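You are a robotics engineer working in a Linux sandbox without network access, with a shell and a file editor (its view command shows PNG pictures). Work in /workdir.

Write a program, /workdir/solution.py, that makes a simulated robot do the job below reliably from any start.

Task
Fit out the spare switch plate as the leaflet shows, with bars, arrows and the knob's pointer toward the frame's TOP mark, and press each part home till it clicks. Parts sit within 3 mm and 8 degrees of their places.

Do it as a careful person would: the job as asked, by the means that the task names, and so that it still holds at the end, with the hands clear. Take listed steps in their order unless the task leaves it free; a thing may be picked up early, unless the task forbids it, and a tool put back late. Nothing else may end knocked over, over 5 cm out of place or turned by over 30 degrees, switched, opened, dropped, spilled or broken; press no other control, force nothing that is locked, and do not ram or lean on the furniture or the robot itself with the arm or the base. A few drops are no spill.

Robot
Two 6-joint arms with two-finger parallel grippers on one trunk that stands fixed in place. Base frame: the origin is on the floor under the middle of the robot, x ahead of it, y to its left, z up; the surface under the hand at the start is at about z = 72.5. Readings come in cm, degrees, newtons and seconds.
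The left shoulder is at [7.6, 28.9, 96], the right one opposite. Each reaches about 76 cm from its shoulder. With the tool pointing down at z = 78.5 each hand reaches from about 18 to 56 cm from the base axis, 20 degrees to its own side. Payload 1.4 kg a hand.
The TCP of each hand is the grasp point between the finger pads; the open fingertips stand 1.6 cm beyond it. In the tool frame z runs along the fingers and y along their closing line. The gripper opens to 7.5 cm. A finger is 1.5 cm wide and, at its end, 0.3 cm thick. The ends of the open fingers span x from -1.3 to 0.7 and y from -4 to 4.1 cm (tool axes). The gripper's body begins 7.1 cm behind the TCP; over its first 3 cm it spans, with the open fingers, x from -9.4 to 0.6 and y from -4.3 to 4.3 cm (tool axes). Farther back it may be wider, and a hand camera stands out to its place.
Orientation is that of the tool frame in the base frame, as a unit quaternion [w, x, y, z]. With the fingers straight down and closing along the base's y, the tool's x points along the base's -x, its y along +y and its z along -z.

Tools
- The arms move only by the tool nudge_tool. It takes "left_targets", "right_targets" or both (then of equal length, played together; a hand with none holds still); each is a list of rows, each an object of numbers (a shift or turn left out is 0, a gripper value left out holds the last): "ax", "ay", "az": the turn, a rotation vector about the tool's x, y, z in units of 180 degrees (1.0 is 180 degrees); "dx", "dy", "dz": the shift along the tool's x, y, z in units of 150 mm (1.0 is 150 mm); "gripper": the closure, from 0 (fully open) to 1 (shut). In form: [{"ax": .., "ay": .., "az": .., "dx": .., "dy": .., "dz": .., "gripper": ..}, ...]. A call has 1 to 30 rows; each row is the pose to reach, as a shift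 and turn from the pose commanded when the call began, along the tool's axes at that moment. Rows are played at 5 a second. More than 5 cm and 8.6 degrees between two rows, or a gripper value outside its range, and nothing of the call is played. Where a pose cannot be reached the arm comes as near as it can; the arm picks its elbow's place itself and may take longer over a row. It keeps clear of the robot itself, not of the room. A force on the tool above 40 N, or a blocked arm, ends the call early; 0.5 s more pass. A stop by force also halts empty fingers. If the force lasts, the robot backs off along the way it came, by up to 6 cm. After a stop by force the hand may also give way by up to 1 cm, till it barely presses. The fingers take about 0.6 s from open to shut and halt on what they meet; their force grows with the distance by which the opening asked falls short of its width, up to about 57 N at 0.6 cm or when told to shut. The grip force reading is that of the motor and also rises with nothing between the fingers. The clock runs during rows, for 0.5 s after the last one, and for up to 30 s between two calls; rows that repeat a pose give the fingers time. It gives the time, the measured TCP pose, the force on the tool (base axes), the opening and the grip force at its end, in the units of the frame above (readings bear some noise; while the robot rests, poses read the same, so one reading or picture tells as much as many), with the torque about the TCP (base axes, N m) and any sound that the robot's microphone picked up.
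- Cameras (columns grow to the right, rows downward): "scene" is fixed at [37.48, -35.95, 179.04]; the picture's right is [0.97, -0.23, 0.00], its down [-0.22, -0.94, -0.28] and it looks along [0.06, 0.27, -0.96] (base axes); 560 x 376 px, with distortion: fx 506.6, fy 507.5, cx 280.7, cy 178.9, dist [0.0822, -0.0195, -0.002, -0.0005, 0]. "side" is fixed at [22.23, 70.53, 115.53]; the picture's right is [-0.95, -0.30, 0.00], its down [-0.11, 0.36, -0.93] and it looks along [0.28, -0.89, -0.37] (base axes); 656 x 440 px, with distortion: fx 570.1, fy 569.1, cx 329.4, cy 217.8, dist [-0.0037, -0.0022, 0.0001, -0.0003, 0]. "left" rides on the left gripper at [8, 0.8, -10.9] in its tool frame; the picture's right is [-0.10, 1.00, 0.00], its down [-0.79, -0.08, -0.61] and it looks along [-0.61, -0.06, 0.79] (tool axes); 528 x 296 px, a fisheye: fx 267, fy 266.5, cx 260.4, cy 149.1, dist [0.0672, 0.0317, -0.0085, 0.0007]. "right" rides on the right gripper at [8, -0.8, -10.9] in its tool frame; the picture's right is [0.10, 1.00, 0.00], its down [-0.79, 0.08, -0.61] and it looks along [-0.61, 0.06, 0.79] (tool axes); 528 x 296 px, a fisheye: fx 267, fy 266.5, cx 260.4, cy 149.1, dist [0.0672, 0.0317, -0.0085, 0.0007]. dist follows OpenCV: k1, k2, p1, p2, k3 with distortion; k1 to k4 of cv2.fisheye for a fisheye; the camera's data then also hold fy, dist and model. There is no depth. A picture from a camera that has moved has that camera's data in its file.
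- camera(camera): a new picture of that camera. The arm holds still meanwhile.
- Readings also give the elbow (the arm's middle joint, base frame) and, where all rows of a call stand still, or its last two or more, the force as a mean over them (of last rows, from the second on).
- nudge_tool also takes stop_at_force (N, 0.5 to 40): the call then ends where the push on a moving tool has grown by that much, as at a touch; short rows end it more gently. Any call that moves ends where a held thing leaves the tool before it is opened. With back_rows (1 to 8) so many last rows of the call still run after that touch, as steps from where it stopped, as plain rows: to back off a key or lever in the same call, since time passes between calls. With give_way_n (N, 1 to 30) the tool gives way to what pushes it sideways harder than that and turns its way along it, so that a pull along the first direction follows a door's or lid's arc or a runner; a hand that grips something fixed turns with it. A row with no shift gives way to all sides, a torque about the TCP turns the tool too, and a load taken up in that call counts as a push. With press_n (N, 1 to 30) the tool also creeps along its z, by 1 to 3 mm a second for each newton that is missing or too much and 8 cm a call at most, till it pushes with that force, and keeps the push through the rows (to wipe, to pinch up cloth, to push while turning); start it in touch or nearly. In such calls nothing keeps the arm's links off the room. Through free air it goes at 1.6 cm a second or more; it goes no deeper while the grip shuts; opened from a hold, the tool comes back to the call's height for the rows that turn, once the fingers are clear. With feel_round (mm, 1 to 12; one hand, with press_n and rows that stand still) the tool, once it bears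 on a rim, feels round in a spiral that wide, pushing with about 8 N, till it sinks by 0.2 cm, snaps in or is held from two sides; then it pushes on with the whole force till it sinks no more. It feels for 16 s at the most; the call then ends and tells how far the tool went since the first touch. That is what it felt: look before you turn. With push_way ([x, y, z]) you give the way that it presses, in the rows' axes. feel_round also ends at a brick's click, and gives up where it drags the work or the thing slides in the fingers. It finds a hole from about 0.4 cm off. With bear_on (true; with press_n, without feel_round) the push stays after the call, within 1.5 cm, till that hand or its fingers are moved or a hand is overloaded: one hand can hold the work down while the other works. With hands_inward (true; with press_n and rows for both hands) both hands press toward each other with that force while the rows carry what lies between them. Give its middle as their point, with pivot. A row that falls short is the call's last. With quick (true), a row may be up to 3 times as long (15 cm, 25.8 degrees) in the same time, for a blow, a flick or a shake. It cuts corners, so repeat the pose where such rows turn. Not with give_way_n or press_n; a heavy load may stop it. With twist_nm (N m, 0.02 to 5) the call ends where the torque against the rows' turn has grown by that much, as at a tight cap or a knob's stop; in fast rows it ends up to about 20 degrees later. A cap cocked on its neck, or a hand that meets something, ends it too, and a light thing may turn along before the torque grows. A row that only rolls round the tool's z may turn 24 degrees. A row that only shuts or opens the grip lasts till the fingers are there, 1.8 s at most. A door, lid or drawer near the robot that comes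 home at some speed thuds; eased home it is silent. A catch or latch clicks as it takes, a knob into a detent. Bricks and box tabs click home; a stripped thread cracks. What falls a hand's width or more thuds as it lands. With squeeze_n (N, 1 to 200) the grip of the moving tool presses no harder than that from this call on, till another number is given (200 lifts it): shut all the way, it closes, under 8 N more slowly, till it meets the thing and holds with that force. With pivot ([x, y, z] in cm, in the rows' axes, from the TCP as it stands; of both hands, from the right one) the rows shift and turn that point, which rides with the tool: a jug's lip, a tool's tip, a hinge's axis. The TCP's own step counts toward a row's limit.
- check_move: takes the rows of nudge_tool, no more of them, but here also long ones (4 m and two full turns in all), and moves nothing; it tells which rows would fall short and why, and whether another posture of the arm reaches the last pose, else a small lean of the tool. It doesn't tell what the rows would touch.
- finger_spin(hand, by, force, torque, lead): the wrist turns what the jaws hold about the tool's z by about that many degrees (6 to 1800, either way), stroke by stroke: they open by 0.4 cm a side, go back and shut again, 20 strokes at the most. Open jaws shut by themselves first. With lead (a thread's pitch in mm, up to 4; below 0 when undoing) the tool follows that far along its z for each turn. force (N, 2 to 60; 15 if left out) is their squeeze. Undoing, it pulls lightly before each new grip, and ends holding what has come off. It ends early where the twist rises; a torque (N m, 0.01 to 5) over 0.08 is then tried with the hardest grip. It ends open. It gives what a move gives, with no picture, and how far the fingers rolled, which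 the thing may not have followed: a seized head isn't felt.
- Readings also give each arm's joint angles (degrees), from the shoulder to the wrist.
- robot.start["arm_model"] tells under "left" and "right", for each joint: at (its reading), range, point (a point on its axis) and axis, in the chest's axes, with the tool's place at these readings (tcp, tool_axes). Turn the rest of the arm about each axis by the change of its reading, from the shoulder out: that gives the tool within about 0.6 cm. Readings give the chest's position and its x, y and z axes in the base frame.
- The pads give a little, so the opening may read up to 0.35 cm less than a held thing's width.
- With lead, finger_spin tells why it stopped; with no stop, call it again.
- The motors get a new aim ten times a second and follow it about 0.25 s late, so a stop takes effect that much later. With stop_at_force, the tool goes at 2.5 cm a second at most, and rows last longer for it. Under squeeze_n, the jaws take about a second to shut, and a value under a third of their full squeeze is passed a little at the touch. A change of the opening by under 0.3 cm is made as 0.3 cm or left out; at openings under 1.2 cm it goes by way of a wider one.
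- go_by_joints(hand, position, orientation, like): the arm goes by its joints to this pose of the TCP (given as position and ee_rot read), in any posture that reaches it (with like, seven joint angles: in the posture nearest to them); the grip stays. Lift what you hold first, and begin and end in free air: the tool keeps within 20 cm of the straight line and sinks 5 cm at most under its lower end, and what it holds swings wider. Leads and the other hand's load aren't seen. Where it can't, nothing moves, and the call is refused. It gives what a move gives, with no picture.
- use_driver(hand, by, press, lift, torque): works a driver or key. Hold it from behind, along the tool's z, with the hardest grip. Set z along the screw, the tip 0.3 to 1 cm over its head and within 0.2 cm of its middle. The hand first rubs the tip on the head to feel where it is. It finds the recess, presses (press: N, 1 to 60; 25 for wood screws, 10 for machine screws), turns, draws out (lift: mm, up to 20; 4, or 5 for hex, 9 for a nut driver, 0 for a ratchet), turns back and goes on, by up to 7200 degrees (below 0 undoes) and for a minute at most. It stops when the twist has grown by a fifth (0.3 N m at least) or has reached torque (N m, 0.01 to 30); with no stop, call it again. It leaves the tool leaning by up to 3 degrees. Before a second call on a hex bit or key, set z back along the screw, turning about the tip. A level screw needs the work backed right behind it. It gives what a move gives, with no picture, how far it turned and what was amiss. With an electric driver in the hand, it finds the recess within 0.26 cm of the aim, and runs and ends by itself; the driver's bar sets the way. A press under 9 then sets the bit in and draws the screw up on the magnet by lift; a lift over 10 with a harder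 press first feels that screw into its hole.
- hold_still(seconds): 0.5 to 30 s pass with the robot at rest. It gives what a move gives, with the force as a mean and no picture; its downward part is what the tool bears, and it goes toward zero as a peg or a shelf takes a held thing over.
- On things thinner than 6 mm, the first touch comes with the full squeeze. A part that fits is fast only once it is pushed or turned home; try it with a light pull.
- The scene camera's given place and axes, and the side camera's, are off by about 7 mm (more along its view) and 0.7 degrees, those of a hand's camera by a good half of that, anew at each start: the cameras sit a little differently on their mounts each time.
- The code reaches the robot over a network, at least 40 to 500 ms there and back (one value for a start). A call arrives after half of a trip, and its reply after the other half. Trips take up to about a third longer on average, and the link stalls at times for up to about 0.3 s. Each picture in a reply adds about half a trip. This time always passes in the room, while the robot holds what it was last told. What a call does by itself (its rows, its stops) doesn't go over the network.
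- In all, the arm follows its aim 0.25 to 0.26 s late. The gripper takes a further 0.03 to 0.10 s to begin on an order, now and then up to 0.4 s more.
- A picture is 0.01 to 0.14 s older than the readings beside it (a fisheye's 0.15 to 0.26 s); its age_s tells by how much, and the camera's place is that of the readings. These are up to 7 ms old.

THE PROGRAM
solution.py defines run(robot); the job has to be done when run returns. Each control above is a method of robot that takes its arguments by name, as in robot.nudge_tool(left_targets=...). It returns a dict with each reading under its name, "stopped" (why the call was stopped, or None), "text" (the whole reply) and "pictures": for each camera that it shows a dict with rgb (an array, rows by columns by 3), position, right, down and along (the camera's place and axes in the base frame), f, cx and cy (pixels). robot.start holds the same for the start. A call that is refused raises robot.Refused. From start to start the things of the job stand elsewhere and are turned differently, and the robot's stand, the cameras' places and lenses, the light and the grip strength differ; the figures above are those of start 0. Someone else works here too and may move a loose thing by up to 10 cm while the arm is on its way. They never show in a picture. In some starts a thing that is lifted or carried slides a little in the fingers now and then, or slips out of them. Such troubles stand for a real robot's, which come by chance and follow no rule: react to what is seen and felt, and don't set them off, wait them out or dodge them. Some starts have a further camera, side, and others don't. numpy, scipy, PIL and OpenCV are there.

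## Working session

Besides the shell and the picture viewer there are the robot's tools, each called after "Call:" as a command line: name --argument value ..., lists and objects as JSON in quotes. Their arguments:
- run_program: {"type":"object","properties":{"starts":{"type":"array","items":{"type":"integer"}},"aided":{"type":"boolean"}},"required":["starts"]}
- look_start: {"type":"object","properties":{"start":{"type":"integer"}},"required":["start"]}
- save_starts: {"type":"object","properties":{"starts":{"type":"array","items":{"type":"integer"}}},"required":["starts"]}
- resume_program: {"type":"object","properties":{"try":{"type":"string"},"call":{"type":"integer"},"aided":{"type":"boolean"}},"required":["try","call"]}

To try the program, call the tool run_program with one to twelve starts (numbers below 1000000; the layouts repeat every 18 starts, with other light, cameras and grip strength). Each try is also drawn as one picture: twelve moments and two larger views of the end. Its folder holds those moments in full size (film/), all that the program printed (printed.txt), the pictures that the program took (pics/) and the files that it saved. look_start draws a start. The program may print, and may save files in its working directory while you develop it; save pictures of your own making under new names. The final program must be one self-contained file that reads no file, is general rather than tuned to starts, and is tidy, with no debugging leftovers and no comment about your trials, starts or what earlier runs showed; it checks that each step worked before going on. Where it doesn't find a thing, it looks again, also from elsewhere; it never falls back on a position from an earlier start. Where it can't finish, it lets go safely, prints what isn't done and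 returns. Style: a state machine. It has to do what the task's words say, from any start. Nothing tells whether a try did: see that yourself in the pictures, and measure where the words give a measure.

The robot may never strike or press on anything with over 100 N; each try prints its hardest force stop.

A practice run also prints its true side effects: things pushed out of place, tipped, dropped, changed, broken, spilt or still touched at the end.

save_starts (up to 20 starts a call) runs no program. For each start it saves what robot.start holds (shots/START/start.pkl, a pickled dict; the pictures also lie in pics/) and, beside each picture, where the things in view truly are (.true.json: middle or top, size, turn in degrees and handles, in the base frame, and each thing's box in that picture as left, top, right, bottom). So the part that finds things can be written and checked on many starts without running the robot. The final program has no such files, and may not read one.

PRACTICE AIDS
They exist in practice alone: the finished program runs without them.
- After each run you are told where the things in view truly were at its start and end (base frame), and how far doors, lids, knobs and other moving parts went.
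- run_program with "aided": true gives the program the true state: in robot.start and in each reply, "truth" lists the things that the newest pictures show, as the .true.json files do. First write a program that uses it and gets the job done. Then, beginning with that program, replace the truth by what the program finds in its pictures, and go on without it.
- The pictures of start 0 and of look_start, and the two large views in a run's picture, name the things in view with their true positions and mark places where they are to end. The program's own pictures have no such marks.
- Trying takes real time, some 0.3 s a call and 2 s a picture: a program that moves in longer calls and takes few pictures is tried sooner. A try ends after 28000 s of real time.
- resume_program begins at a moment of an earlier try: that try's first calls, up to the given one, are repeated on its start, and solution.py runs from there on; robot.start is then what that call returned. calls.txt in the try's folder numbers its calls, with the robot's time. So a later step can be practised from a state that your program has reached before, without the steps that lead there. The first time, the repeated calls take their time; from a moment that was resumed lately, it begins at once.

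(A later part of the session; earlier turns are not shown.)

```bash
cd /workdir; cat src/p5b.py
```

```text
# ---------------------------------------------------------------- grips and plans

def thinned(points, cell):
    return points[np.unique((points / cell).round(), axis=0, return_index=True)[1]]


class Relief:
    """The heights of the things on the table, on a fine grid."""
    CORNER, CELL, SIZE = np.array([10.0, -70.0]), 0.1, np.array([760, 1400])
    TIPS = np.vstack([FINGER.corners, thinned(FINGER.edge[FINGER.edge[:, 2] > -2.5], 0.7), thinned(FINGER.edge[FINGER.edge[:, 2] < -2.5], 2)])
    BULK = np.vstack([HAND.corners, thinned(np.vstack([HAND.edge, HAND.spots]), 2.5)])
    BULK = BULK[BULK[:, 2] > -15]

    def __init__(self, bodies):
        self.heights, self.maps = np.full(self.SIZE, TABLE, np.float32), {}
        for corners in sorted((xf(T, corners) for shape, T in bodies for corners, _ in shape.solids), key=lambda c: c[:, 2].max()):
            cells = ((corners[:, :2] - self.CORNER) / self.CELL).round().astype(np.int32)
            cv2.fillConvexPoly(self.heights, cv2.convexHull(cells[:, ::-1].copy()), corners[:, 2].max())

    def under(self, points, margin):
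        """The greatest height within a margin round each point."""
        if margin not in self.maps:
            self.maps[margin] = cv2.dilate(self.heights, np.ones((2 * round(margin / self.CELL) + 1,) * 2, np.uint8))
        i, j = np.moveaxis(np.clip((points[..., :2] - self.CORNER) / self.CELL + 0.5, 0, self.SIZE - 1).astype(int), -1, 0)
        return self.maps[margin][i, j]

    def gap(self, points, margin):
        return (points[..., 2] - self.under(points, margin)).min(-1)

    def tool_gap(self, tools, openings, margin):
        """How far the gripper could sink from each of these poses."""
        gaps = [self.gap(xf(tools, self.BULK), margin + 1.0)]
        for s in (1, -1):
            finger = tools.copy()
            finger[:, :3, 3] += tools[:, :3, 1] * np.reshape(openings, (-1, 1)) * s / 2
            gaps.append(self.gap(xf(finger, self.TIPS * (1, s, 1)), margin))
        return np.min(gaps, axis=0)

    def free_spots(self, count=3):
        """Places near the robot with room round them, the best first."""
        room = cv2.distanceTransform((self.heights < TABLE + 0.2).astype(np.uint8), cv2.DIST_L2, 3) * self.CELL
        spots = np.mgrid[29:47:1.0, -36:37:1.0].reshape(2, -1).T
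        worth = np.minimum(room[tuple(((spots - self.CORNER) / self.CELL).astype(int).T)], 9)
        worth -= 0.1 * np.abs(spots[:, 1]) + 0.15 * np.abs(spots[:, 0] - 35)
        chosen = []
        for _ in range(count):
            chosen.append(spots[worth.argmax()])
            worth[np.linalg.norm(spots - chosen[-1], axis=1) < 12] = -np.inf
        return np.c_[chosen, np.full(count, TABLE)]


Handle = collections.namedtuple('Handle', 'closing width points bites cost')
Pick = collections.namedtuple('Pick', 'hand tool grip width')
X, Y, Z = np.eye(3)
RIM = (BODY + FACE) / 2
ROLLS = np.arange(-180, 180, 7.5)
SIDES = (1, -1)


def round_handles(width, z, bites, cost):
    return [Handle(turn('z', angle)[:3, 0], width, [(0, 0, z)], bites, cost) for angle in range(0, 180, 15)]


def rail_handle(side, lean):
    """A pinch of the cover's long rail so shallow that the inner finger stays above the modules."""
    closing = np.array([0, side * np.cos(np.radians(lean)), -np.sin(np.radians(lean))])
    width = closing @ (0, side * 2.12, -0.6)
    return Handle(closing, width, [(x, side * 2.33, 0.6) + closing * width / 2 for x in (-1.2, 0, 1.2)], (0.35,), 0.02 * abs(lean - 12))


def across(z, bite, cost, offsets=(0,)):
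    return Handle(Z, z, [(x, y, z / 2) for x in (-0.25, 0.25) for y in offsets], (bite,), cost)


NARROW = [Handle(Y, 4.47, [(x, 0, RIM) for x in (-0.35, 0, 0.35)], (0.5, 0.9), 0), Handle(X, 2.16, [(0, 0, RIM)], (0.8,), 0.3),
          Handle(Y, 3.76, [(0, 0, 0.7)], (0.7,), 0.5), Handle(Y, 3.76, [(x, 0, 0.4) for x in (-0.4, 0.4)], (0.3,), 2.5)]
WIDE = [Handle(Y, 4.47, [(x, 0, RIM) for x in (-1, 0, 1)], (0.8,), 0), Handle(X, 4.41, [(0, y, RIM) for y in (-1, 0, 1)], (0.8,), 0.1),
        Handle(Y, 3.76, [(0, 0, 0.7)], (0.7,), 0.5), Handle(X, 4.02, [(0, 0, 0.7)], (0.7,), 0.5)]
HANDLES = {
    'socket': WIDE, 'regulator': WIDE,
    'switch': NARROW + [across(BOSS, 0.6, 0.5), across(BOSS, 0.3, 2.5, (-1.2, 1.2))],
    'blank': NARROW + [across(FACE, 0.6, 0.5), across(FACE, 0.3, 2.5, (-1.2, 1.2))],
    'cover': [rail_handle(side, lean) for side in (1, -1) for lean in (0, 8, 16, 24, 32)],
    'rocker': [Handle(Y, 4.4, [(0, 0, 0.5)], (0.15, 0.3), 0), Handle(X, 2.1, [(0, y, 0.5) for y in (-1.3, 0, 1.3)], (0.15, 0.3), 0.5)],
    'guard': [Handle(Y, 0.52, [(0, 0, 1.55)], (0.2, 0.4), 0)] + round_handles(4.0, 0.8, (0.45,), 1.0),
    'knob': round_handles(2.36, 0.9, (0.45,), 0) + round_handles(2.36, 1.15, (0.25,), 2) + [across(1.48, 0.7, 0.5)],
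}


class Grips:
    """Ways to hold a thing: tool poses in its axes, with widths and costs. Along a row they roll about the closing line."""

    def __init__(self, poses, widths, costs):
        self.poses = np.array(poses)
        self.widths, self.costs = [np.broadcast_to(np.reshape(values, (len(poses), -1)), self.poses.shape[:2]) for values in (widths, costs)]


@functools.lru_cache(None)
def grips_of(name):
    shape, rows = SHAPES[name], []
    for closing, width, points, bites, cost in HANDLES[kind(name)]:
        for point, bite, sign in itertools.product(points, bites, (1, -1)):
            poses = pose(align(Y, sign * closing), point) @ turn('y', ROLLS) @ shift(-0.05, 0, bite - TIP)
            skin = np.vstack([Relief.BULK] + [(Relief.TIPS + (0, width / 2 + 0.1, 0)) * (1, s, 1) for s in (1, -1)])
            clear = shape.depth(xf(poses, skin).reshape(-1, 3)).reshape(len(poses), -1).min(1) > 0
            off_centre = np.linalg.norm(np.subtract(point, np.mean(points, axis=0)))
            rows.append((poses, width, np.where(clear, cost + 0.2 * off_centre + 0.5 * (max(bites) - bite), np.inf)))
    return Grips(*zip(*rows))


def leaning(costs):
    """Costs of setting down, where a thing may be let go at a slant from which it falls onto its foot."""
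    return np.min([np.roll(costs, k, axis=-1) + 0.3 * k * k for k in range(-2, 3)], axis=0)


class Plan:
    """The cheapest way of a part to its seat, by way of set-downs on the table where it needs them."""
    MOVE, PLAY = 3.0, 1.3

    def __init__(self, rig, name, things):
        self.rig, self.name, self.shape, self.grips = rig, name, SHAPES[name], grips_of(name)
        self.around = Relief([(SHAPES[other], T) for other, T in things.items() if other != name])
        self.seat = seat_of(name, things)
        rests = (self.shape.rests[:, None] @ self.shape.twins).reshape(-1, 4, 4)
        rests = rests[np.sort(np.unique(rests[:, 2].round(2) + 0.0, axis=0, return_index=True)[1])][:1 if name == 'cover' else None]
        yaws = turn('z', np.arange(0, 360, 30))
        stops = (pose(p=self.around.free_spots())[:, None, None] @ yaws[:, None] @ rests).reshape(-1, 4, 4)
        self.stops = stops[self.around.gap(xf(stops, self.shape.edge), 1.0) > -0.1]
        seating = self.MOVE + self.seating(self.grips).min((1, 2))
        self.onward = seating
        efforts = self.efforts(self.stops, self.grips, self.around)
        setting = leaning(efforts)
        for _ in range(3):
            self.to_go = (efforts + self.grips.costs + self.onward[:, None]).min((0, 2, 3))
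            self.onward = np.minimum(seating, self.MOVE + (setting + self.to_go[:, None, None]).min(1, initial=np.inf))
        self.everything = Relief([(SHAPES[other], T) for other, T in things.items()])

    def efforts(self, places, grips, relief, play=PLAY, margin=0.3, least=0.12):
        """For each hand, place of the part and grip: what it costs to be there, infinite where the hand cannot."""
        tools = places[:, None, None] @ grips.poses
        costs = np.full((len(SHOULDERS),) + tools.shape[:3], np.inf)
        index = np.argwhere((tools[..., 2, 2] < -0.55) & np.isfinite(grips.costs))
        tools, widths = tools[tuple(index.T)], grips.widths[tuple(index.T[1:])]
        slack = np.array([leeway(self.rig.joints(hand, tools)) for hand in SHOULDERS])
        keep = (slack.max(0) > 3) & clear_of_stand(tools)
        index, tools, slack = index[keep], tools[keep], slack[:, keep]
        gap = relief.tool_gap(tools, np.minimum(widths[keep] + play, 7.5), margin)
        tilt, pitch = np.degrees(np.arccos(np.minimum(-tools[:, 2, 2], 1))), np.degrees(np.arcsin(-tools[:, 2, 0]))
        cost = (tilt / 35) ** 2 + (np.maximum(pitch, 0) / 40) ** 2 + 3 * np.maximum(0.45 - gap, 0) + np.maximum(14 - slack, 0) ** 2 / 60
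        costs[(slice(None), *index.T)] = np.where((slack > 3) & (gap > least), cost, np.inf)
        return costs

    def seating(self, grips, least=0.02):
        """The costs of seating the part, for each hand, side that it comes from, turn that leaves it alike, and grip."""
        fit, twins = FITS[self.name], self.shape.twins
        deepest = self.efforts(self.seat @ shift(z=fit.low) @ twins, grips, self.around, 0.4, 0, least)
        costs = np.stack([deepest + self.efforts(self.seat @ shift(z=-1.5 if self.name in CAPS else -1.0) @ way_in(self.name, side)[0] @ twins, grips, self.around, 0, 0, least)
                          for side in SIDES], 1)
        if self.name == 'cover':
            gripped = (twins[:, None, None] @ grips.poses @ shift(z=TIP))[..., 1, 3]
            costs = np.where(np.multiply.outer(SIDES, gripped) < 0, costs, np.inf)
        return costs

    def first_grip(self, T, shunned=()):
        """The best Pick of the part where it lies, or None. It may meet the part askew, for the fingers turn it as they shut."""
        swivels = np.outer([0, 1, -1, 2, -2], [0, 0, 0, 0, 0, 0.2])
        stretches = RANDOM.normal(size=(300, 6)) * [0.15, 0.15, 0.15, 0.05, 0.05, 0.25]
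        pivot = shift(*xf(T, self.shape.centre))
        for twists in (swivels, stretches):
            places = pivot @ twist(twists) @ inv(pivot) @ T
            costs = self.efforts(places, self.grips, self.everything) + self.grips.costs + self.onward[:, None]
            costs += np.linalg.norm(twists * [4, 4, 4, 20, 20, 10], axis=1)[:, None, None] * max(1, self.shape.radius / 5)
            for pick in shunned:
                alike = ((places[:, None, None] @ self.grips.poses) * pick.tool)[..., :3, :3].sum((-1, -2)) > 2.9
                costs[list(SHOULDERS).index(pick.hand)] += 2.5 * alike
            h, k, m, a = np.unravel_index(costs.argmin(), costs.shape)
            if np.isfinite(costs.min()):
                return Pick(list(SHOULDERS)[h], places[k] @ self.grips.poses[m, a], self.grips.poses[m, a], self.grips.widths[m, a])

    def drag(self, T):
        """The hand whose shut fingertips can draw the part to where it is best taken, their first pose, and the shift; or None."""
        outline, middle = xf(T, thinned(self.shape.edge, 0.5)), xf(T, self.shape.centre)
        shifts = np.array([turn('z', angle)[:3, 0] * length for angle in range(0, 360, 10) for length in (4, 8, 13, 18, 24)])
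        steps = np.linspace(0.2, 1, 9)[:, None, None] * shifts
        free = (self.around.gap(outline + steps[:, :, None], 0.4) > -0.1).all(0) & (middle[0] + shifts[:, 0] < max(middle[0] + 0.1, 60))
        if not free.any():
            return None
        shifts, steps = shifts[free], steps[:, free]
        taking = [self.efforts(pose(p=shifts) @ about(middle, rot(angle * UP)) @ T, self.grips, self.around) for angle in (0, 0.5, 1)]
        taking = np.minimum((taking + self.grips.costs + self.onward[:, None]).min((1, 3, 4)), 30).mean(0)
        yaw, tilt, pitch = np.mgrid[-180:180:15, -60:61:10, -20:41:10].reshape(3, -1)
        tools = shift(*middle[:2], outline[:, 2].max()) @ turn('z', yaw) @ turn('x', tilt) @ turn('y', -pitch) @ DOWN @ shift(z=-TIP)
        options = []
        for hand in SHOULDERS:
            ease = np.minimum(leeway(self.rig.joints(hand, tools)), 14) + 14 * -tools[:, 2, 2]
            ease[self.everything.tool_gap(tools, 0, 0.3) < -0.45] = 0
            for tool in tools[[k for k in np.argsort(-ease)[:25] if ease[k] > 12]]:
                poses = pose(p=steps) @ tool
                slack = leeway(self.rig.joints(hand, np.concatenate([poses, 0 * poses[:1] + tool]))).min(0)
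                clear = (self.around.tool_gap(poses.reshape(-1, 4, 4), 0, 0.6).reshape(steps.shape[:2]) > 0.3).all(0)
                costs = taking + 0.15 * np.linalg.norm(shifts, axis=1) + np.maximum(12 - slack, 0) ** 2 / 30 + 3 * tool[2, 2]
                options += [(costs[k], hand, tool, shifts[k]) for k in np.flatnonzero(clear & (slack > 4))]
        return min(options, key=lambda option: option[0])[1:] if options else None

    def destination(self, hand, grip, width, may_seat=True):
        """The poses that take the part in this grip into its seat; or else its one pose on the table; or none."""
        h, rolls = list(SHOULDERS).index(hand), np.arange(-2, 3)
        fit = FITS[self.name]
        seating = self.seating(Grips([[grip]], width, 0), fit.low - fit.caught)[h, :, :, 0, 0]
        if may_seat and np.isfinite(seating.min()):
            side, twin = np.unravel_index(seating.argmin(), seating.shape)
            return self.seat @ way_in(self.name, SIDES[side]) @ self.shape.twins[twin]
        rolled = grip @ shift(z=TIP - 0.6) @ turn('y', 7.5 * rolls) @ shift(z=0.6 - TIP)
        costs = self.efforts(self.stops, Grips([rolled], width, 0), self.around, least=-0.4)[h, :, 0]
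        costs += 0.3 * rolls ** 2 + np.minimum(self.to_go, 50)[:, None]
        if np.isfinite(costs.min(initial=np.inf)):
            k, a = np.unravel_index(costs.argmin(), costs.shape)
            T = self.stops[k] @ rolled[a] @ inv(grip)
            return [shift(z=TABLE - xf(T, self.shape.corners)[:, 2].min()) @ T]
        return []
```

```bash
cd /workdir; cat src/p6.py
```

```text
# ---------------------------------------------------------------- what stands where

DOWN = turn('y', 180)
PARKED = [np.array([58.0, 0, 103, 74, 0, 0]), np.array([90.0, 0, 103, 74, 0, 0])]
SEATED = sigmas(0.04, 0.04, 0.04, 0.3, 0.3, 0.4)
STEADY, IN_GRIP, SLIPPED = (0.08, 0.08, 0.08, 1, 1, 1), (0.2, 0.1, 0.2, 1.2, 1.2, 1.2), (0.5, 0.15, 0.5, 2, 10, 2)
IN_LINE, LOOSE = sigmas(0.02, 0.02, 0.4, 1.5, 1.5, 3), sigmas(0.15, 0.15, 0.4, 3, 3, 3)
PRESS = (5, 11, 16, 20, 24, 27, 30, 33)
Held = collections.namedtuple('Held', 'arm name T width')


def clear_of_stand(T):
    """Whether the gripper keeps away from the shelf that the robot stands on."""
    corners = xf(T, HAND.corners)
    return ((corners[..., 0] > 18) | (corners[..., 2] > 97)).all(-1)


def share_found(bodies):
    """The share of the bodies' edges that a fit has found; a few edges count for little."""
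    return sum(body.match * body.points for body in bodies) / (sum(body.points for body in bodies) + 5)


class Bench:
    """The robot's two arms, and the poses of the things as its cameras last showed them."""

    def __init__(self, robot):
        self.robot, self.rig = robot, Rig()
        self.arms = {hand: Arm(robot, self.rig, hand) for hand in SHOULDERS}
        self.things, self.seated, self.table_colours = {}, [], {}
        self.held, self.scene_error = None, np.eye(4)

    def relief(self, *but):
        return Relief([(SHAPES[name], T) for name, T in self.things.items() if name not in but])

    def middle(self, name):
        return xf(self.things[name], SHAPES[name].centre)

    # moving through free air

    def route(self, arm, q):
        """Dense postures to a posture: up, over the things by the joints, and down."""
        poses, relief = self.rig.tool(arm.hand, np.linspace(arm.aim, q, 80)), self.relief()
        gap = np.minimum(relief.tool_gap(poses, 7.5, 1.5), relief.tool_gap(poses, 2.5, 1.5))
        if self.held and self.held.arm is arm:
            gap = np.minimum(gap, relief.gap(xf(poses @ self.held.T, thinned(SHAPES[self.held.name].edge, 0.5)), 1.5))
        steps = np.arange(len(poses))
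        lift = np.max(1.3 - gap - 0.1 * np.maximum(np.abs(steps - steps[:, None]) - 8, 0), axis=1, initial=0)
        over = pose(p=lift[:, None] * UP) @ poses
        return np.vstack([arm.straight(poses[0], over[0]), self.rig.joints(arm.hand, over), arm.straight(over[-1], poses[-1])])

    def go(self, arm, q, opening=None):
        path = paced(arm.hand, self.route(arm, q), 2.2 if self.held else 3.0, 7.5)
        arm.play(np.vstack([path, q, q]), opening)

    def park(self, arm, k=0):
        q = PARKED[k] * [np.sign(SHOULDERS[arm.hand][1]), 1, 1, 1, 1, 1]
        if np.abs(q - arm.aim).max() > 5:
            self.go(arm, q)

    def travel(self, arm, q, opening=None):
        """Takes an arm to a posture, after the other arm has made way."""
        for other in self.arms.values():
            if other is not arm and other.aim[0] * np.sign(SHOULDERS[other.hand][1]) < 45:
                self.park(other)
        self.go(arm, q, opening)

    def viewpoint(self, point, arms, distance=19.0, heading=None, steepness=60):
        """The arm and the posture from which a hand camera has the best view of a point."""
        yaw, pitch, offset, away = np.array(list(itertools.product(range(-135, 136, 15), range(-30, 51, 10), (0, 8),
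                                                                   distance + np.arange(0, 40, 3)))).T
        options, relief = [], self.relief()
        for arm in arms:
            tools = turn('z', yaw) @ turn('y', -pitch) @ DOWN
            cameras = tools @ self.rig.errors(arm.hand)[2]
            sight = (cameras @ turn('x', offset))[:, :3, 2]
            tools[:, :3, 3] = point - sight * away[:, None] - cameras[:, :3, 3]
            q = self.rig.joints(arm.hand, tools)
            cost = away + 0.15 * np.abs(np.degrees(np.arcsin(-sight[:, 2])) - steepness) + 0.01 * np.abs(q - arm.aim).sum(1)
            if heading is not None:
                cost += 0.2 * np.abs(yaw - heading)
            good = np.flatnonzero((leeway(q) > 6) & clear_of_stand(tools) & (tools[:, 2, 3] > TABLE + 6.5))
            good = good[relief.tool_gap(tools[good], 7.5, 1.5) > 2]
            options += [(cost[k], arm, q[k]) for k in good]
        if not options:
            raise Trouble('no hand camera can see the place')
        return min(options, key=lambda option: option[0])[1:]

    def fingertips(self, name):
        """The arm, the tool's pose and its point of touch that are best for pressing a part into its seat."""
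        fit, seat = FITS[name], seat_of(name, self.things)
        yaw, pitch = np.array([(yaw, pitch) for yaw in range(0, 360, 10) if min(yaw % 180, -yaw % 180) <= fit.skew
                               for pitch in (-32, -24, -16, -8, 8, 16, 24, 32, 40)]).T
        touches = np.c_[np.where(pitch > 0, 0.65, -0.55), 0 * pitch, np.full(len(pitch), TIP)]
        tools = seat @ shift(z=fit.face) @ turn('z', yaw) @ turn('y', -pitch) @ DOWN @ pose(p=-touches)
        relief = Relief([(SHAPES[other], T) for other, T in {**self.things, name: seat}.items()])
        gaps, options = relief.tool_gap(shift(z=0.5) @ tools, fit.opening, 0.4), []
        for arm, k in itertools.product(self.arms.values(), np.flatnonzero((gaps > 0.2) & clear_of_stand(tools))):
            q = self.rig.joints(arm.hand, tools[k])
            aim = pushing(arm.hand, q, touches[k], -30 * UP)
            slack = leeway(np.array([q, aim, self.rig.joints(arm.hand, shift(z=4) @ tools[k])])).min()
            cost = (pitch[k] / 25) ** 2 + np.abs(aim - q)[3:].sum() / 15 + max(16 - slack, 0) ** 2 / 40 + 5 * max(0.45 - gaps[k], 0)
            options += [(cost + 0.01 * np.abs(q - arm.aim).sum(), arm, tools[k], touches[k])] * int(slack > 3)
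        if not options:
            raise Trouble('no hand can press there')
        return min(options, key=lambda option: option[0])[1:]

    # looking

    def picture(self, camera):
        """A picture is older than the readings, so the arms first rest for a moment."""
        time.sleep(0.35)
        return View(self.robot.camera(camera=camera)['pictures'][camera])

    def sort_colours(self, camera, view):
        if camera not in self.table_colours:
            self.table_colours[camera] = view.table_colour()
        view.sort_colours(self.table_colours[camera])

    def scene_view(self):
        view = self.picture('scene')
        view.T = view.T @ self.scene_error
        for hand, arm in self.arms.items():
            for shape, T in gripper(arm.tool, 7.5) + list(zip(LINKS, links(hand, arm.q))):
                view.hidden |= view.outline(shape, T, 8)
        self.sort_colours('scene', view)
        return view

    def level_scene(self, view):
        """Corrects the scene camera's pose by the things that lie flat in its picture."""
        given = view.T
        bodies = {name: Body(SHAPES[name], T, ON_TABLE) for name, T in self.things.items()}
        fit(view, list(bodies.values()), sigmas(0.5, 0.5, 1.0, 0.5, 0.5, 0.5), (2.5, 2, 1.5, 1.5))
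        self.scene_error = self.scene_error @ inv(given) @ view.T
        self.things.update({name: body.T for name, body in bodies.items()})

    def recheck(self, view):
        """Forgets the loose things that the scene camera plainly shows to be gone."""
        for name in set(self.things) - {'frame', *self.seated}:
            shape, T = SHAPES[name], self.things[name]
            if view.shows(view.pixels(xf(T, shape.corners)), 8).all():
                find = best_turn(view, Body(shape, T, ON_TABLE), backdrop(view, self.things, name)[0])
                LOG.append(('recheck', name, round(float(find.merit), 2), round(float(apart(T, find.body.T)[0]), 2)))
                if find.merit < STILL_THERE or apart(T, find.body.T)[0] > 1:
                    del self.things[name]

    def hand_view(self, arm):
        """A picture of a hand camera, at the pose that the rig expects, with the gripper masked."""
        view = self.picture(arm.hand)
        self.rig.move_on(arm.hand, arm.q)
        view.T, _, view.prior = self.rig.expect(functools.partial(self.rig.camera, arm.hand, arm.q))
        for shape, T in fingers(arm.tool, arm.opening):
            view.hidden |= view.outline(shape, T, 3)
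        view.hidden[int(0.79 * view.size[1]):] = 1
        self.sort_colours(arm.hand, view)
        return view

    def anchors(self, but=None):
        """The frame and what sits in it."""
        return [Body(SHAPES[name], self.things[name], None if name == 'frame' else SEATED)
                for name in ['frame'] + self.seated if name != but]

    def refine(self, arm, view, bodies, guess):
        """Fits the hand camera and the bodies together; the rig learns from it if their edges were found."""
        information = fit(view, bodies, view.prior, (3, 2, 1.5), guess)
        good = share_found(bodies) > 0.5
        if good:
            self.rig.learn(functools.partial(self.rig.camera, arm.hand, arm.q), view.T, information)
        return good

    def bearing(self, arm, view, anchors, others=()):
        """The share of the anchors' edges that can be found in a hand camera's picture, and the camera's pose for that."""
        expected, guess, tries = view.T, None, []
        while len(tries) < 4:
            fit(view, anchors + list(others), view.prior, (4, 3, 2, 1.5), guess)
            tries.append((share_found(anchors), view.T))
            view.T = expected
            if tries[-1][0] > 0.78:
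                break
            if len(tries) > 1 and max(match for match, _ in tries) < 0.5:
                self.rig.doubt(arm.hand)
                view.prior = self.rig.expect(functools.partial(self.rig.camera, arm.hand, arm.q))[2]
            guess = inv(seek(view, anchors, list(others), expected, view.prior / 1.5)) @ expected
        LOG.append(('bearing', [round(float(t[0]), 2) for t in tries], sum(b.points for b in anchors)))
        return max(tries, key=lambda entry: entry[0])

    def measure_mount(self, arm):
        """Finds how the hand camera sits on the tool, from the outline of the fingers."""
        def model(x):
            return self.rig.errors(arm.hand, x)[2]

        for opening, reaches in ((7.5, (14, 10, 6, 4, 3, 2, 2)), (2.0, (7, 5, 3, 2, 2)), (4.5, (5, 3, 2, 2))):
            arm.grip(opening)
            view = self.picture(arm.hand)
            view.T, _, prior = self.rig.expect(model)
            body = Body(FingerOutline(arm.opening), np.eye(4))
            information = fit(view, [body], prior, reaches)
            if body.match > 0.5:
                self.rig.learn(model, view.T, information)

    def sight_frame(self, arm, heading, steepness):
        """Looks at the frame, to learn the arm's errors. Tells whether it was seen."""
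        frame = self.things['frame']
        self.travel(*self.viewpoint(frame[:3, 3] + FRAME_TOP * UP, [arm], 22.0, heading, steepness), 7.5)
        view = self.hand_view(arm)
        match, camera = self.bearing(arm, view, self.anchors())
        return match > 0.68 and self.refine(arm, view, self.anchors(), camera)

    def observe(self, arm, name, afresh):
        """Measures a loose thing, where it is taken to be, with a hand camera. Tells whether it is there.

        Afresh, it may also lie on another side or prove to be one of the things that look like it.
        """
        view, body, middle = self.hand_view(arm), Body(SHAPES[name], self.things[name], ON_TABLE), self.middle(name)
        others, odds = backdrop(view, self.things, name)
        options = [(name, best_fit(view, body, others, odds, sigmas(0.5, 0.5, 0.003, 0.02, 0.02, 18 / body.shape.radius)))]
        if afresh:
            group = next(group for group in SEARCH_ORDER if name in group)
            options += [(other, identify(view, other, middle[:2], self.things, others, odds, True))
                        for other in group if other not in self.seated]
        found, find = max((option for option in options if option[0] == name or option[1].merit > FOUND), key=lambda option: option[1].merit)
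        LOG.append(('observe', name, [(o[0], round(float(o[1].merit), 2), round(float(o[1].body.match), 2)) for o in options]))
        del self.things[name]
        if find.merit > STILL_THERE or find.body.match > 0.8:
            self.measure_around(arm, view, found, find)
        return name in self.things

    def measure_around(self, arm, view, name, find):
        """Fits a found thing together with those round it that are where they should be."""
        expected, view.T = view.T, find.camera
        bodies = {other: Body(SHAPES[other], T, ON_TABLE) for other, T in self.things.items()
                  if other != name and np.linalg.norm(self.middle(other) - xf(find.body.T, find.body.shape.centre)) < 9 + SHAPES[other].radius}
        fit(view, [Body(find.body.shape, find.body.T, measured=False), *bodies.values()], None, (6, 4, 2.5, 1.5))
        for other, body in bodies.items():
            body.measured = body.match > 0.7 and body.points > 30
        LOG.append(('around', [(o, round(float(b.match), 2), b.points) for o, b in bodies.items()]))
        bodies[name], view.T = find.body, expected
        self.refine(arm, view, list(bodies.values()), find.camera)
        LOG.append(('camera', werr(expected, view.T)))
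        correction = self.rig.camera(arm.hand, arm.q) @ inv(view.T)
        self.things.update({other: correction @ body.T for other, body in bodies.items()
                            if body.measured and other not in ['frame', *self.seated]})

    def held_body(self, spread):
        """The held thing as a body that a fit may move. A picture tells little of how far away a small one is."""
        arm, name, T, _ = self.held
        prior = sigmas(*np.multiply(spread, (1, 1, 0.2 if name in CAPS else 1, 1, 1, 1)))
        return Body(SHAPES[name], arm.tool @ T, prior, arm.tool @ shift(z=1) @ turn('y', -33), held=True)

    def measure_held(self):
        """Measures how the held thing sits in the fingers. Gives how far it has moved there, or None if it is not seen."""
        arm, name, before, _ = self.held
        view, shape = self.hand_view(arm), SHAPES[name]
        finds = [best_fit(view, body, [], view.odds, body.prior) for body in map(self.held_body, (IN_GRIP, SLIPPED))]
        find = finds[int(finds[1].merit > finds[0].merit + 0.12)]
        LOG.append(('held', [round(float(t[0]), 2) for t in finds], between(arm.tool, find.body.T @ inv(before)) * [1, 1, 1, 57.3, 57.3, 57.3], arm.opening))
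        if find.merit < STILL_THERE and find.body.match < OUTLINED:
            return None
        self.held = self.held._replace(T=inv(arm.tool) @ find.body.T)
        return np.linalg.norm(xf(self.held.T, shape.corners) - xf(before, shape.corners), axis=1).mean()

    def watch(self, arm):
        """Measures the held thing and the frame against each other. Tells whether both were seen."""
        view, anchors, shape = self.hand_view(arm), self.anchors(), SHAPES[self.held.name]
        match, camera = self.bearing(arm, view, anchors, [Body(shape, arm.tool @ self.held.T, held=True, measured=False)])
        body = self.held_body(STEADY)
        good = match > 0.55 and self.refine(arm, view, [body] + anchors, camera)
        if good:
            self.held = self.held._replace(T=self.rig.errors(arm.hand)[2] @ inv(view.T) @ body.T)
        LOG.append(('watch', good, round(float(body.match), 2), body.points, [(round(float(b.match), 2), b.points) for b in anchors if b.points]))
        return good and body.match > OUTLINED

    def inspect(self, arm, name):
        """Measures a part that has been let go in its place, against the frame. Tells whether it is there."""
        view, anchors, shape = self.hand_view(arm), self.anchors(name), SHAPES[name]
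        expected, (match, view.T) = view.T, self.bearing(arm, view, anchors, [Body(shape, self.things[name], measured=False)])
        *_, height, _, _, yaw = off_seat(name, self.things, self.things[name])
        in_line = seat_of(name, self.things) @ twist(np.array([0, 0, np.clip(height, 0, FITS[name].caught), 0, 0, yaw]))
        finds = [best_fit(view, Body(shape, T, prior), anchors, view.odds, prior) for T, prior in ((in_line, IN_LINE), (self.things[name], LOOSE))]
        find = finds[int(finds[1].merit > finds[0].merit + 0.12)]
        LOG.append(('in line or loose', [(round(float(f.merit), 2), round(float(f.body.match), 2)) for f in finds], *[off_seat(name, self.things, f.body.T) * [1, 1, 1, 57.3, 57.3, 57.3] for f in finds]))
        view.T = expected
        there = match > 0.55 and self.refine(arm, view, [find.body] + anchors, find.camera)
        there &= find.merit > STILL_THERE or find.body.match > 0.6
        LOG.append(('inspect', name, round(float(find.merit), 2), round(float(find.body.match), 2), find.body.points, off_seat(name, self.things, find.body.T) * [1, 1, 1, 57.3, 57.3, 57.3]))
        if there:
            self.things[name] = find.body.T
        return there
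```

```bash
cd /workdir; cat src/p7.py
```

```text
# ---------------------------------------------------------------- the job

class Job:
    """The state machine. Each state is a method that gives the next one."""
    PATIENCE = 20

    def __init__(self, robot):
        self.bench = Bench(robot)
        self.rig, self.things = self.bench.rig, self.bench.things
        self.name = self.arm = self.plan = self.way = None
        self.counts, self.shunned = collections.Counter(), []
        self.troubles = Trouble, robot.Refused, np.linalg.LinAlgError

    def run(self, state):
        while state:
            self.counts[state.__name__] += 1
            try:
                state = state() if self.counts[state.__name__] <= self.PATIENCE else self.finish()
            except self.troubles as trouble:
                print(f'{self.name or "setting up"}: {trouble}')
                state = self.recover

    def find_all(self, parking):
        for arm in self.bench.arms.values():
            self.bench.park(arm, parking)
        view = self.bench.scene_view()
        self.bench.recheck(view)
        locate(view, THINGS, self.things, any_side=self.name is not None)
        return view

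    def lies_on_table(self):
        return xf(self.things[self.name], SHAPES[self.name].corners)[:, 2].min() < TABLE + 0.4

    def approach(self, tool):
        """Hovers over a pose at the part and looks again. Gives that pose as corrected, or None if the part has been moved."""
        before = self.things[self.name]
        self.bench.travel(self.arm, self.rig.joints(self.arm.hand, shift(z=4.5) @ tool), 7.5)
        self.arm.settle(self.arm.aimed, np.inf)
        if self.bench.observe(self.arm, self.name, False) and np.less(apart(before, self.things[self.name]), (1.0, 8)).all():
            return self.things[self.name] @ inv(before) @ tool

    def let_go(self, play):
        arm, name, T, width = self.bench.held
        arm.relax()
        self.things[name], self.bench.held = arm.tool @ T, None
        arm.grip(max(width + play, 1.3))
        arm.line(shift(z=4.5) @ arm.aimed, step=1.2)

    def set_out(self, may_seat):
        """Takes the held part to above its seat, or else to above a place on the table."""
        arm, _, T, width = self.bench.held
        self.way = self.plan.destination(arm.hand, inv(T), width, may_seat)
        if not len(self.way):
            raise Trouble('it can be put down nowhere')
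        self.bench.travel(arm, self.rig.joints(arm.hand, shift(z=2.0) @ self.way[0] @ inv(T)))

    def hover(self, T):
        """Steers the held part to a pose above its seat. Tells whether both were seen there."""
        self.bench.watch(self.arm)
        self.arm.settle(T @ inv(self.bench.held.T))
        return self.bench.watch(self.arm)

    def offset(self):
        """Where the held part is seen to be, from its seat."""
        self.bench.watch(self.arm)
        LOG.append(('seen', off_seat(self.name, self.things, self.arm.tool @ self.bench.held.T) * [1, 1, 1, 57.3, 57.3, 57.3], self.arm.reply[self.arm.hand + '_contact_force']))
        return off_seat(self.name, self.things, self.arm.tool @ self.bench.held.T)[:3]

    def misplaced(self):
        """Whether the part, as last seen, is beside its seat or askew in it."""
        off = off_seat(self.name, self.things, self.things[self.name])
        tilt, yaw, height = np.degrees(np.hypot(*off[3:5])), np.degrees(abs(off[5])), max(off[2], 0)
        return np.hypot(*off[:2]) > 0.3 + 0.1 * height or tilt > 7 + 5 * height or yaw > 6 or height > FITS[self.name].caught + 0.3

    # the states

    def calibrate(self):
        """Finds the things, and learns the errors of both arms from the frame."""
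        bench = self.bench
        for arm in bench.arms.values():
            bench.measure_mount(arm)
        view = self.find_all(1 - self.counts['calibrate'] % 2)
        if 'frame' not in self.things:
            raise Trouble('the frame is not to be seen')
        bench.level_scene(view)
        for hand, arm in bench.arms.items():
            side = np.sign(SHOULDERS[hand][1])
            if sum(bench.sight_frame(arm, side * heading, steep) for heading, steep in ((-80, 50), (-20, 60), (30, 70), (-40, 35))) < 2:
                del self.things['frame']
                raise Trouble(f'the {hand} camera does not find the frame')
        return self.choose

    def choose(self):
        """Takes the leaflet's next part."""
        self.name = next((name for name in LEAFLET if name not in self.bench.seated), None)
        self.counts, self.shunned = collections.Counter(), []
        return self.survey if self.name else self.finish

    def survey(self):
        """Looks over the table, and searches for whatever is no longer where it was."""
        self.bench.recheck(self.bench.scene_view())
        if set(THINGS) - set(self.things):
            self.find_all(0)
        if self.name not in self.things:
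            self.find_all(1)
        return self.look if self.name in self.things else self.sweep

    def sweep(self):
        """Searches the table with the hand cameras, and last the part's seat if it has been there."""
        bench = self.bench
        for y, x in [(y, x) for k, y in enumerate(range(-45, 46, 18)) for x in (32, 50, 68)[::(-1) ** k]]:
            arm, q = bench.viewpoint(np.array([x, y, TABLE]), bench.arms.values(), 27.0)
            bench.travel(arm, q, 7.5)
            locate(bench.hand_view(arm), THINGS, self.things, (x - 11, x + 11, y - 11, y + 11), True)
            if self.name in self.things:
                return self.look
        if not self.counts['insert']:
            raise Trouble('it is not to be found')
        self.things[self.name] = seat_of(self.name, self.things)
        return self.check

    def look(self):
        """Measures the part from close by."""
        steepness = (75, 60, 45)[self.counts['survey'] % 3]
        arm, q = self.bench.viewpoint(self.bench.middle(self.name), self.bench.arms.values(), steepness=steepness)
        self.bench.travel(arm, q, 7.5)
        if self.bench.observe(arm, self.name, True):
            return self.grasp
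        return self.sweep if self.counts['survey'] % 3 == 0 else self.survey

    def grasp(self):
        """Takes the part in the grip that leads best to its seat."""
        bench, name = self.bench, self.name
        self.plan = Plan(self.rig, name, self.things)
        pick = self.plan.first_grip(self.things[name], self.shunned)
        if (pick is None or len(self.shunned) % 4 == 3) and name != 'cover' and self.lies_on_table():
            return self.fetch
        if pick is None:
            raise Trouble('no hand can take it')
        arm = self.arm = bench.arms[pick.hand]
        LOG.append(('pick', pick.hand, pick.width, self.rig.joints(pick.hand, pick.tool), xf(pick.grip, (0, 0, TIP)), pick.grip[:3, 2]))
        self.shunned.append(pick)
        tool = self.approach(pick.tool)
        if tool is None:
            return self.look if name in self.things else self.survey
        arm.grip(pick.width + Plan.PLAY + 0.3)
        arm.settle(tool, 0.2 if name in CAPS else 0.35)
        miss = (inv(arm.tool) @ tool)[:3, 3]
        if np.linalg.norm(miss) > 0.6:
            raise Trouble('the fingers do not get round it')
        arm.grip(0)
        LOG.append(('gripped', miss, arm.opening))
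        if not -0.45 < arm.opening - pick.width < 0.3:
            arm.grip(max(arm.opening, pick.width) + Plan.PLAY)
            raise Trouble('the fingers did not shut on it as they should')
        del self.things[name]
        for each in bench.arms.values():
            each.clicks = 0
        bench.held = Held(arm, name, pose(p=miss * (1, 0, 1)) @ inv(pick.grip), arm.opening)
        arm.line(shift(z=4.5) @ arm.aimed, step=1.0)
        self.shunned.pop()
        self.counts['with this grip'] = 0
        return self.carry

    def fetch(self):
        """Draws a part that cannot be taken where it lies to a better place, with the fingertips on its top."""
        drag, self.shunned = self.plan.drag(self.things[self.name]), []
        if drag is None:
            raise Trouble('no hand can reach it')
        hand, tool, way = drag
        arm = self.arm = self.bench.arms[hand]
        LOG.append(('drag', hand, self.rig.joints(hand, tool), way))
        tool = self.approach(pose(p=-0.4 * unit(way)) @ tool)
        if tool is not None:
            arm.grip(0)
            arm.settle(shift(z=1.2) @ tool)
            arm.line(tool, step=0.5)
            postures = paced(hand, arm.straight(tool, pose(p=way) @ tool), 0.7, 3)
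            aims = [pushing(hand, q, TIP * UP, -3 * UP) for q in [arm.aim, *postures]]
            arm.play(np.vstack([np.linspace(arm.aim, aims[0], 6), aims]), lag=np.inf)
            LOG.append(('dragged', (arm.tool - tool)[:3, 3], arm.reply[hand + '_contact_force']))
            self.things[self.name] = shift(*(arm.tool - tool)[:2, 3]) @ self.things[self.name]
            arm.line(shift(z=4.5) @ arm.tool, step=1.0)
        return self.look if self.name in self.things else self.survey

    def carry(self):
        """Sees how the part sits in the fingers, and takes it to its seat or to where it is to be gripped anew."""
        self.counts['with this grip'] += 1
        self.set_out(self.bench.measure_held() is not None and self.counts['with this grip'] <= 5)
        if (self.bench.measure_held() or 0) > 0.4:
            return self.carry
        return self.set_down if len(self.way) == 1 else self.gauge if self.name in CAPS else self.insert

    def set_down(self):
        """Puts the part on the table."""
        tool, shape = self.way[0] @ inv(self.bench.held.T), SHAPES[self.name]
        self.arm.line(shift(z=0.8) @ tool, step=1.0)
        self.arm.line(shift(z=-0.6) @ tool, step=0.4)
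        self.let_go(Plan.PLAY)
        self.things[self.name] = at_rest(shape, self.things[self.name])
        self.shunned = []
        return self.look

    def gauge(self):
        """Rests a small part on the rim of its seat, to feel how far from the camera it sits in the fingers."""
        bench, arm, level = self.bench, self.arm, pose(self.way[-1, :3, :3], self.way[0, :3, 3])
        if not self.hover(level):
            return self.carry
        arm.line(shift(z=-2.5) @ level @ inv(bench.held.T), step=0.4)
        error = self.offset()[2] - FITS[self.name].rim
        sight = bench.held.T[:3, 3] - self.rig.errors(arm.hand)[2][:3, 3]
        bench.held = bench.held._replace(T=pose(p=-sight * np.clip(error, -0.5, 0.5) / (arm.tool[2, :3] @ sight)) @ bench.held.T)
        arm.line(level @ inv(bench.held.T), self.way[0] @ inv(bench.held.T), step=1.0)
        return self.insert

    def insert(self):
        """Steers the part over its seat, and slides it in."""
        bench, arm = self.bench, self.arm
        if not self.hover(self.way[0]):
            return self.carry
        LOG.append(('hover', between(self.way[0], arm.tool @ bench.held.T) * [1, 1, 1, 57.3, 57.3, 57.3]))
        arm.line(self.way[1] @ inv(bench.held.T), step=0.35)
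        LOG.append(('on', off_seat(self.name, self.things, arm.tool @ bench.held.T) * [1, 1, 1, 57.3, 57.3, 57.3], arm.reply[arm.hand + '_contact_force']))
        arm.line(*self.way[2:] @ inv(bench.held.T), step=0.35 if len(self.way) < 5 else 0.7)
        x, y, z = self.offset()
        if z < FITS[self.name].caught and np.hypot(x, y) < 0.7:
            self.let_go(0.6)
            return self.check if arm.clicks else self.press
        arm.line(shift(z=2.5) @ arm.tool, step=0.8)
        return self.carry

    def press(self):
        """Presses the part home with the fingertips."""
        bench, name, fit = self.bench, self.name, FITS[self.name]
        arm, tool, touch = bench.fingertips(name)
        self.arm = arm
        LOG.append(('tips', arm.hand, self.rig.joints(arm.hand, tool)))
        bench.travel(arm, self.rig.joints(arm.hand, shift(z=4.0) @ tool), max(fit.opening, 4.5))
        if not (bench.inspect(arm, name) or self.counts['check']) or self.misplaced():
            return self.check
        arm.grip(fit.opening)
        arm.line(shift(z=-0.3) @ tool, step=0.8)
        arm.press(touch, PRESS)
        arm.line(shift(z=4.0) @ tool, step=1.2)
        return self.check

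    def check(self):
        """Sees whether the part has clicked and sits in its place."""
        bench, name = self.bench, self.name
        self.arm.grip(7.5)
        seen = bench.inspect(self.arm, name)
        for steepness in (80, 50):
            if not seen or self.misplaced():
                self.arm, q = bench.viewpoint(bench.middle(name), bench.arms.values(), 17.0, steepness=steepness)
                bench.travel(self.arm, q, 7.5)
                seen |= bench.inspect(self.arm, name)
        if not seen:
            del self.things[name]
            return self.survey
        if self.misplaced():
            return self.grasp
        clicked, presses = any(arm.clicks for arm in bench.arms.values()), self.counts['press']
        if off_seat(name, self.things, self.things[name])[2] < 0.25 + 0.05 * presses and (clicked or presses > 5):
            self.things[name] = seat_of(name, self.things)
            bench.seated.append(name)
            return self.choose
        return self.press if clicked or presses % 3 else self.grasp

    def recover(self):
        """Gets clear after a step that failed."""
        bench = self.bench
        if bench.held:
            bench.held.arm.grip(0)
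            if bench.held.arm.opening < 0.2:
                bench.held = None
        for arm in bench.arms.values():
            if arm.tool[2, 3] < TABLE + 9:
                arm.line(shift(z=4.0) @ arm.aimed, step=1.0)
        if bench.held or not self.name:
            return self.carry if bench.held else self.calibrate
        at_seat = self.name in self.things and not self.misplaced()
        return self.press if at_seat else self.survey

    def finish(self):
        """Puts down whatever is held, takes the hands clear, and tells what is not done."""
        with contextlib.suppress(*self.troubles):
            if self.bench.held:
                self.set_out(False)
                self.set_down()
        for arm in self.bench.arms.values():
            with contextlib.suppress(*self.troubles):
                arm.grip(7.5)
                self.bench.park(arm)
        left = [name for name in LEAFLET if name not in self.bench.seated]
        print('Not fitted: ' + ', '.join(left) if left else 'The switch plate is fitted out.')


def run(robot):
    job = Job(robot)
    job.run(job.calibrate)
```

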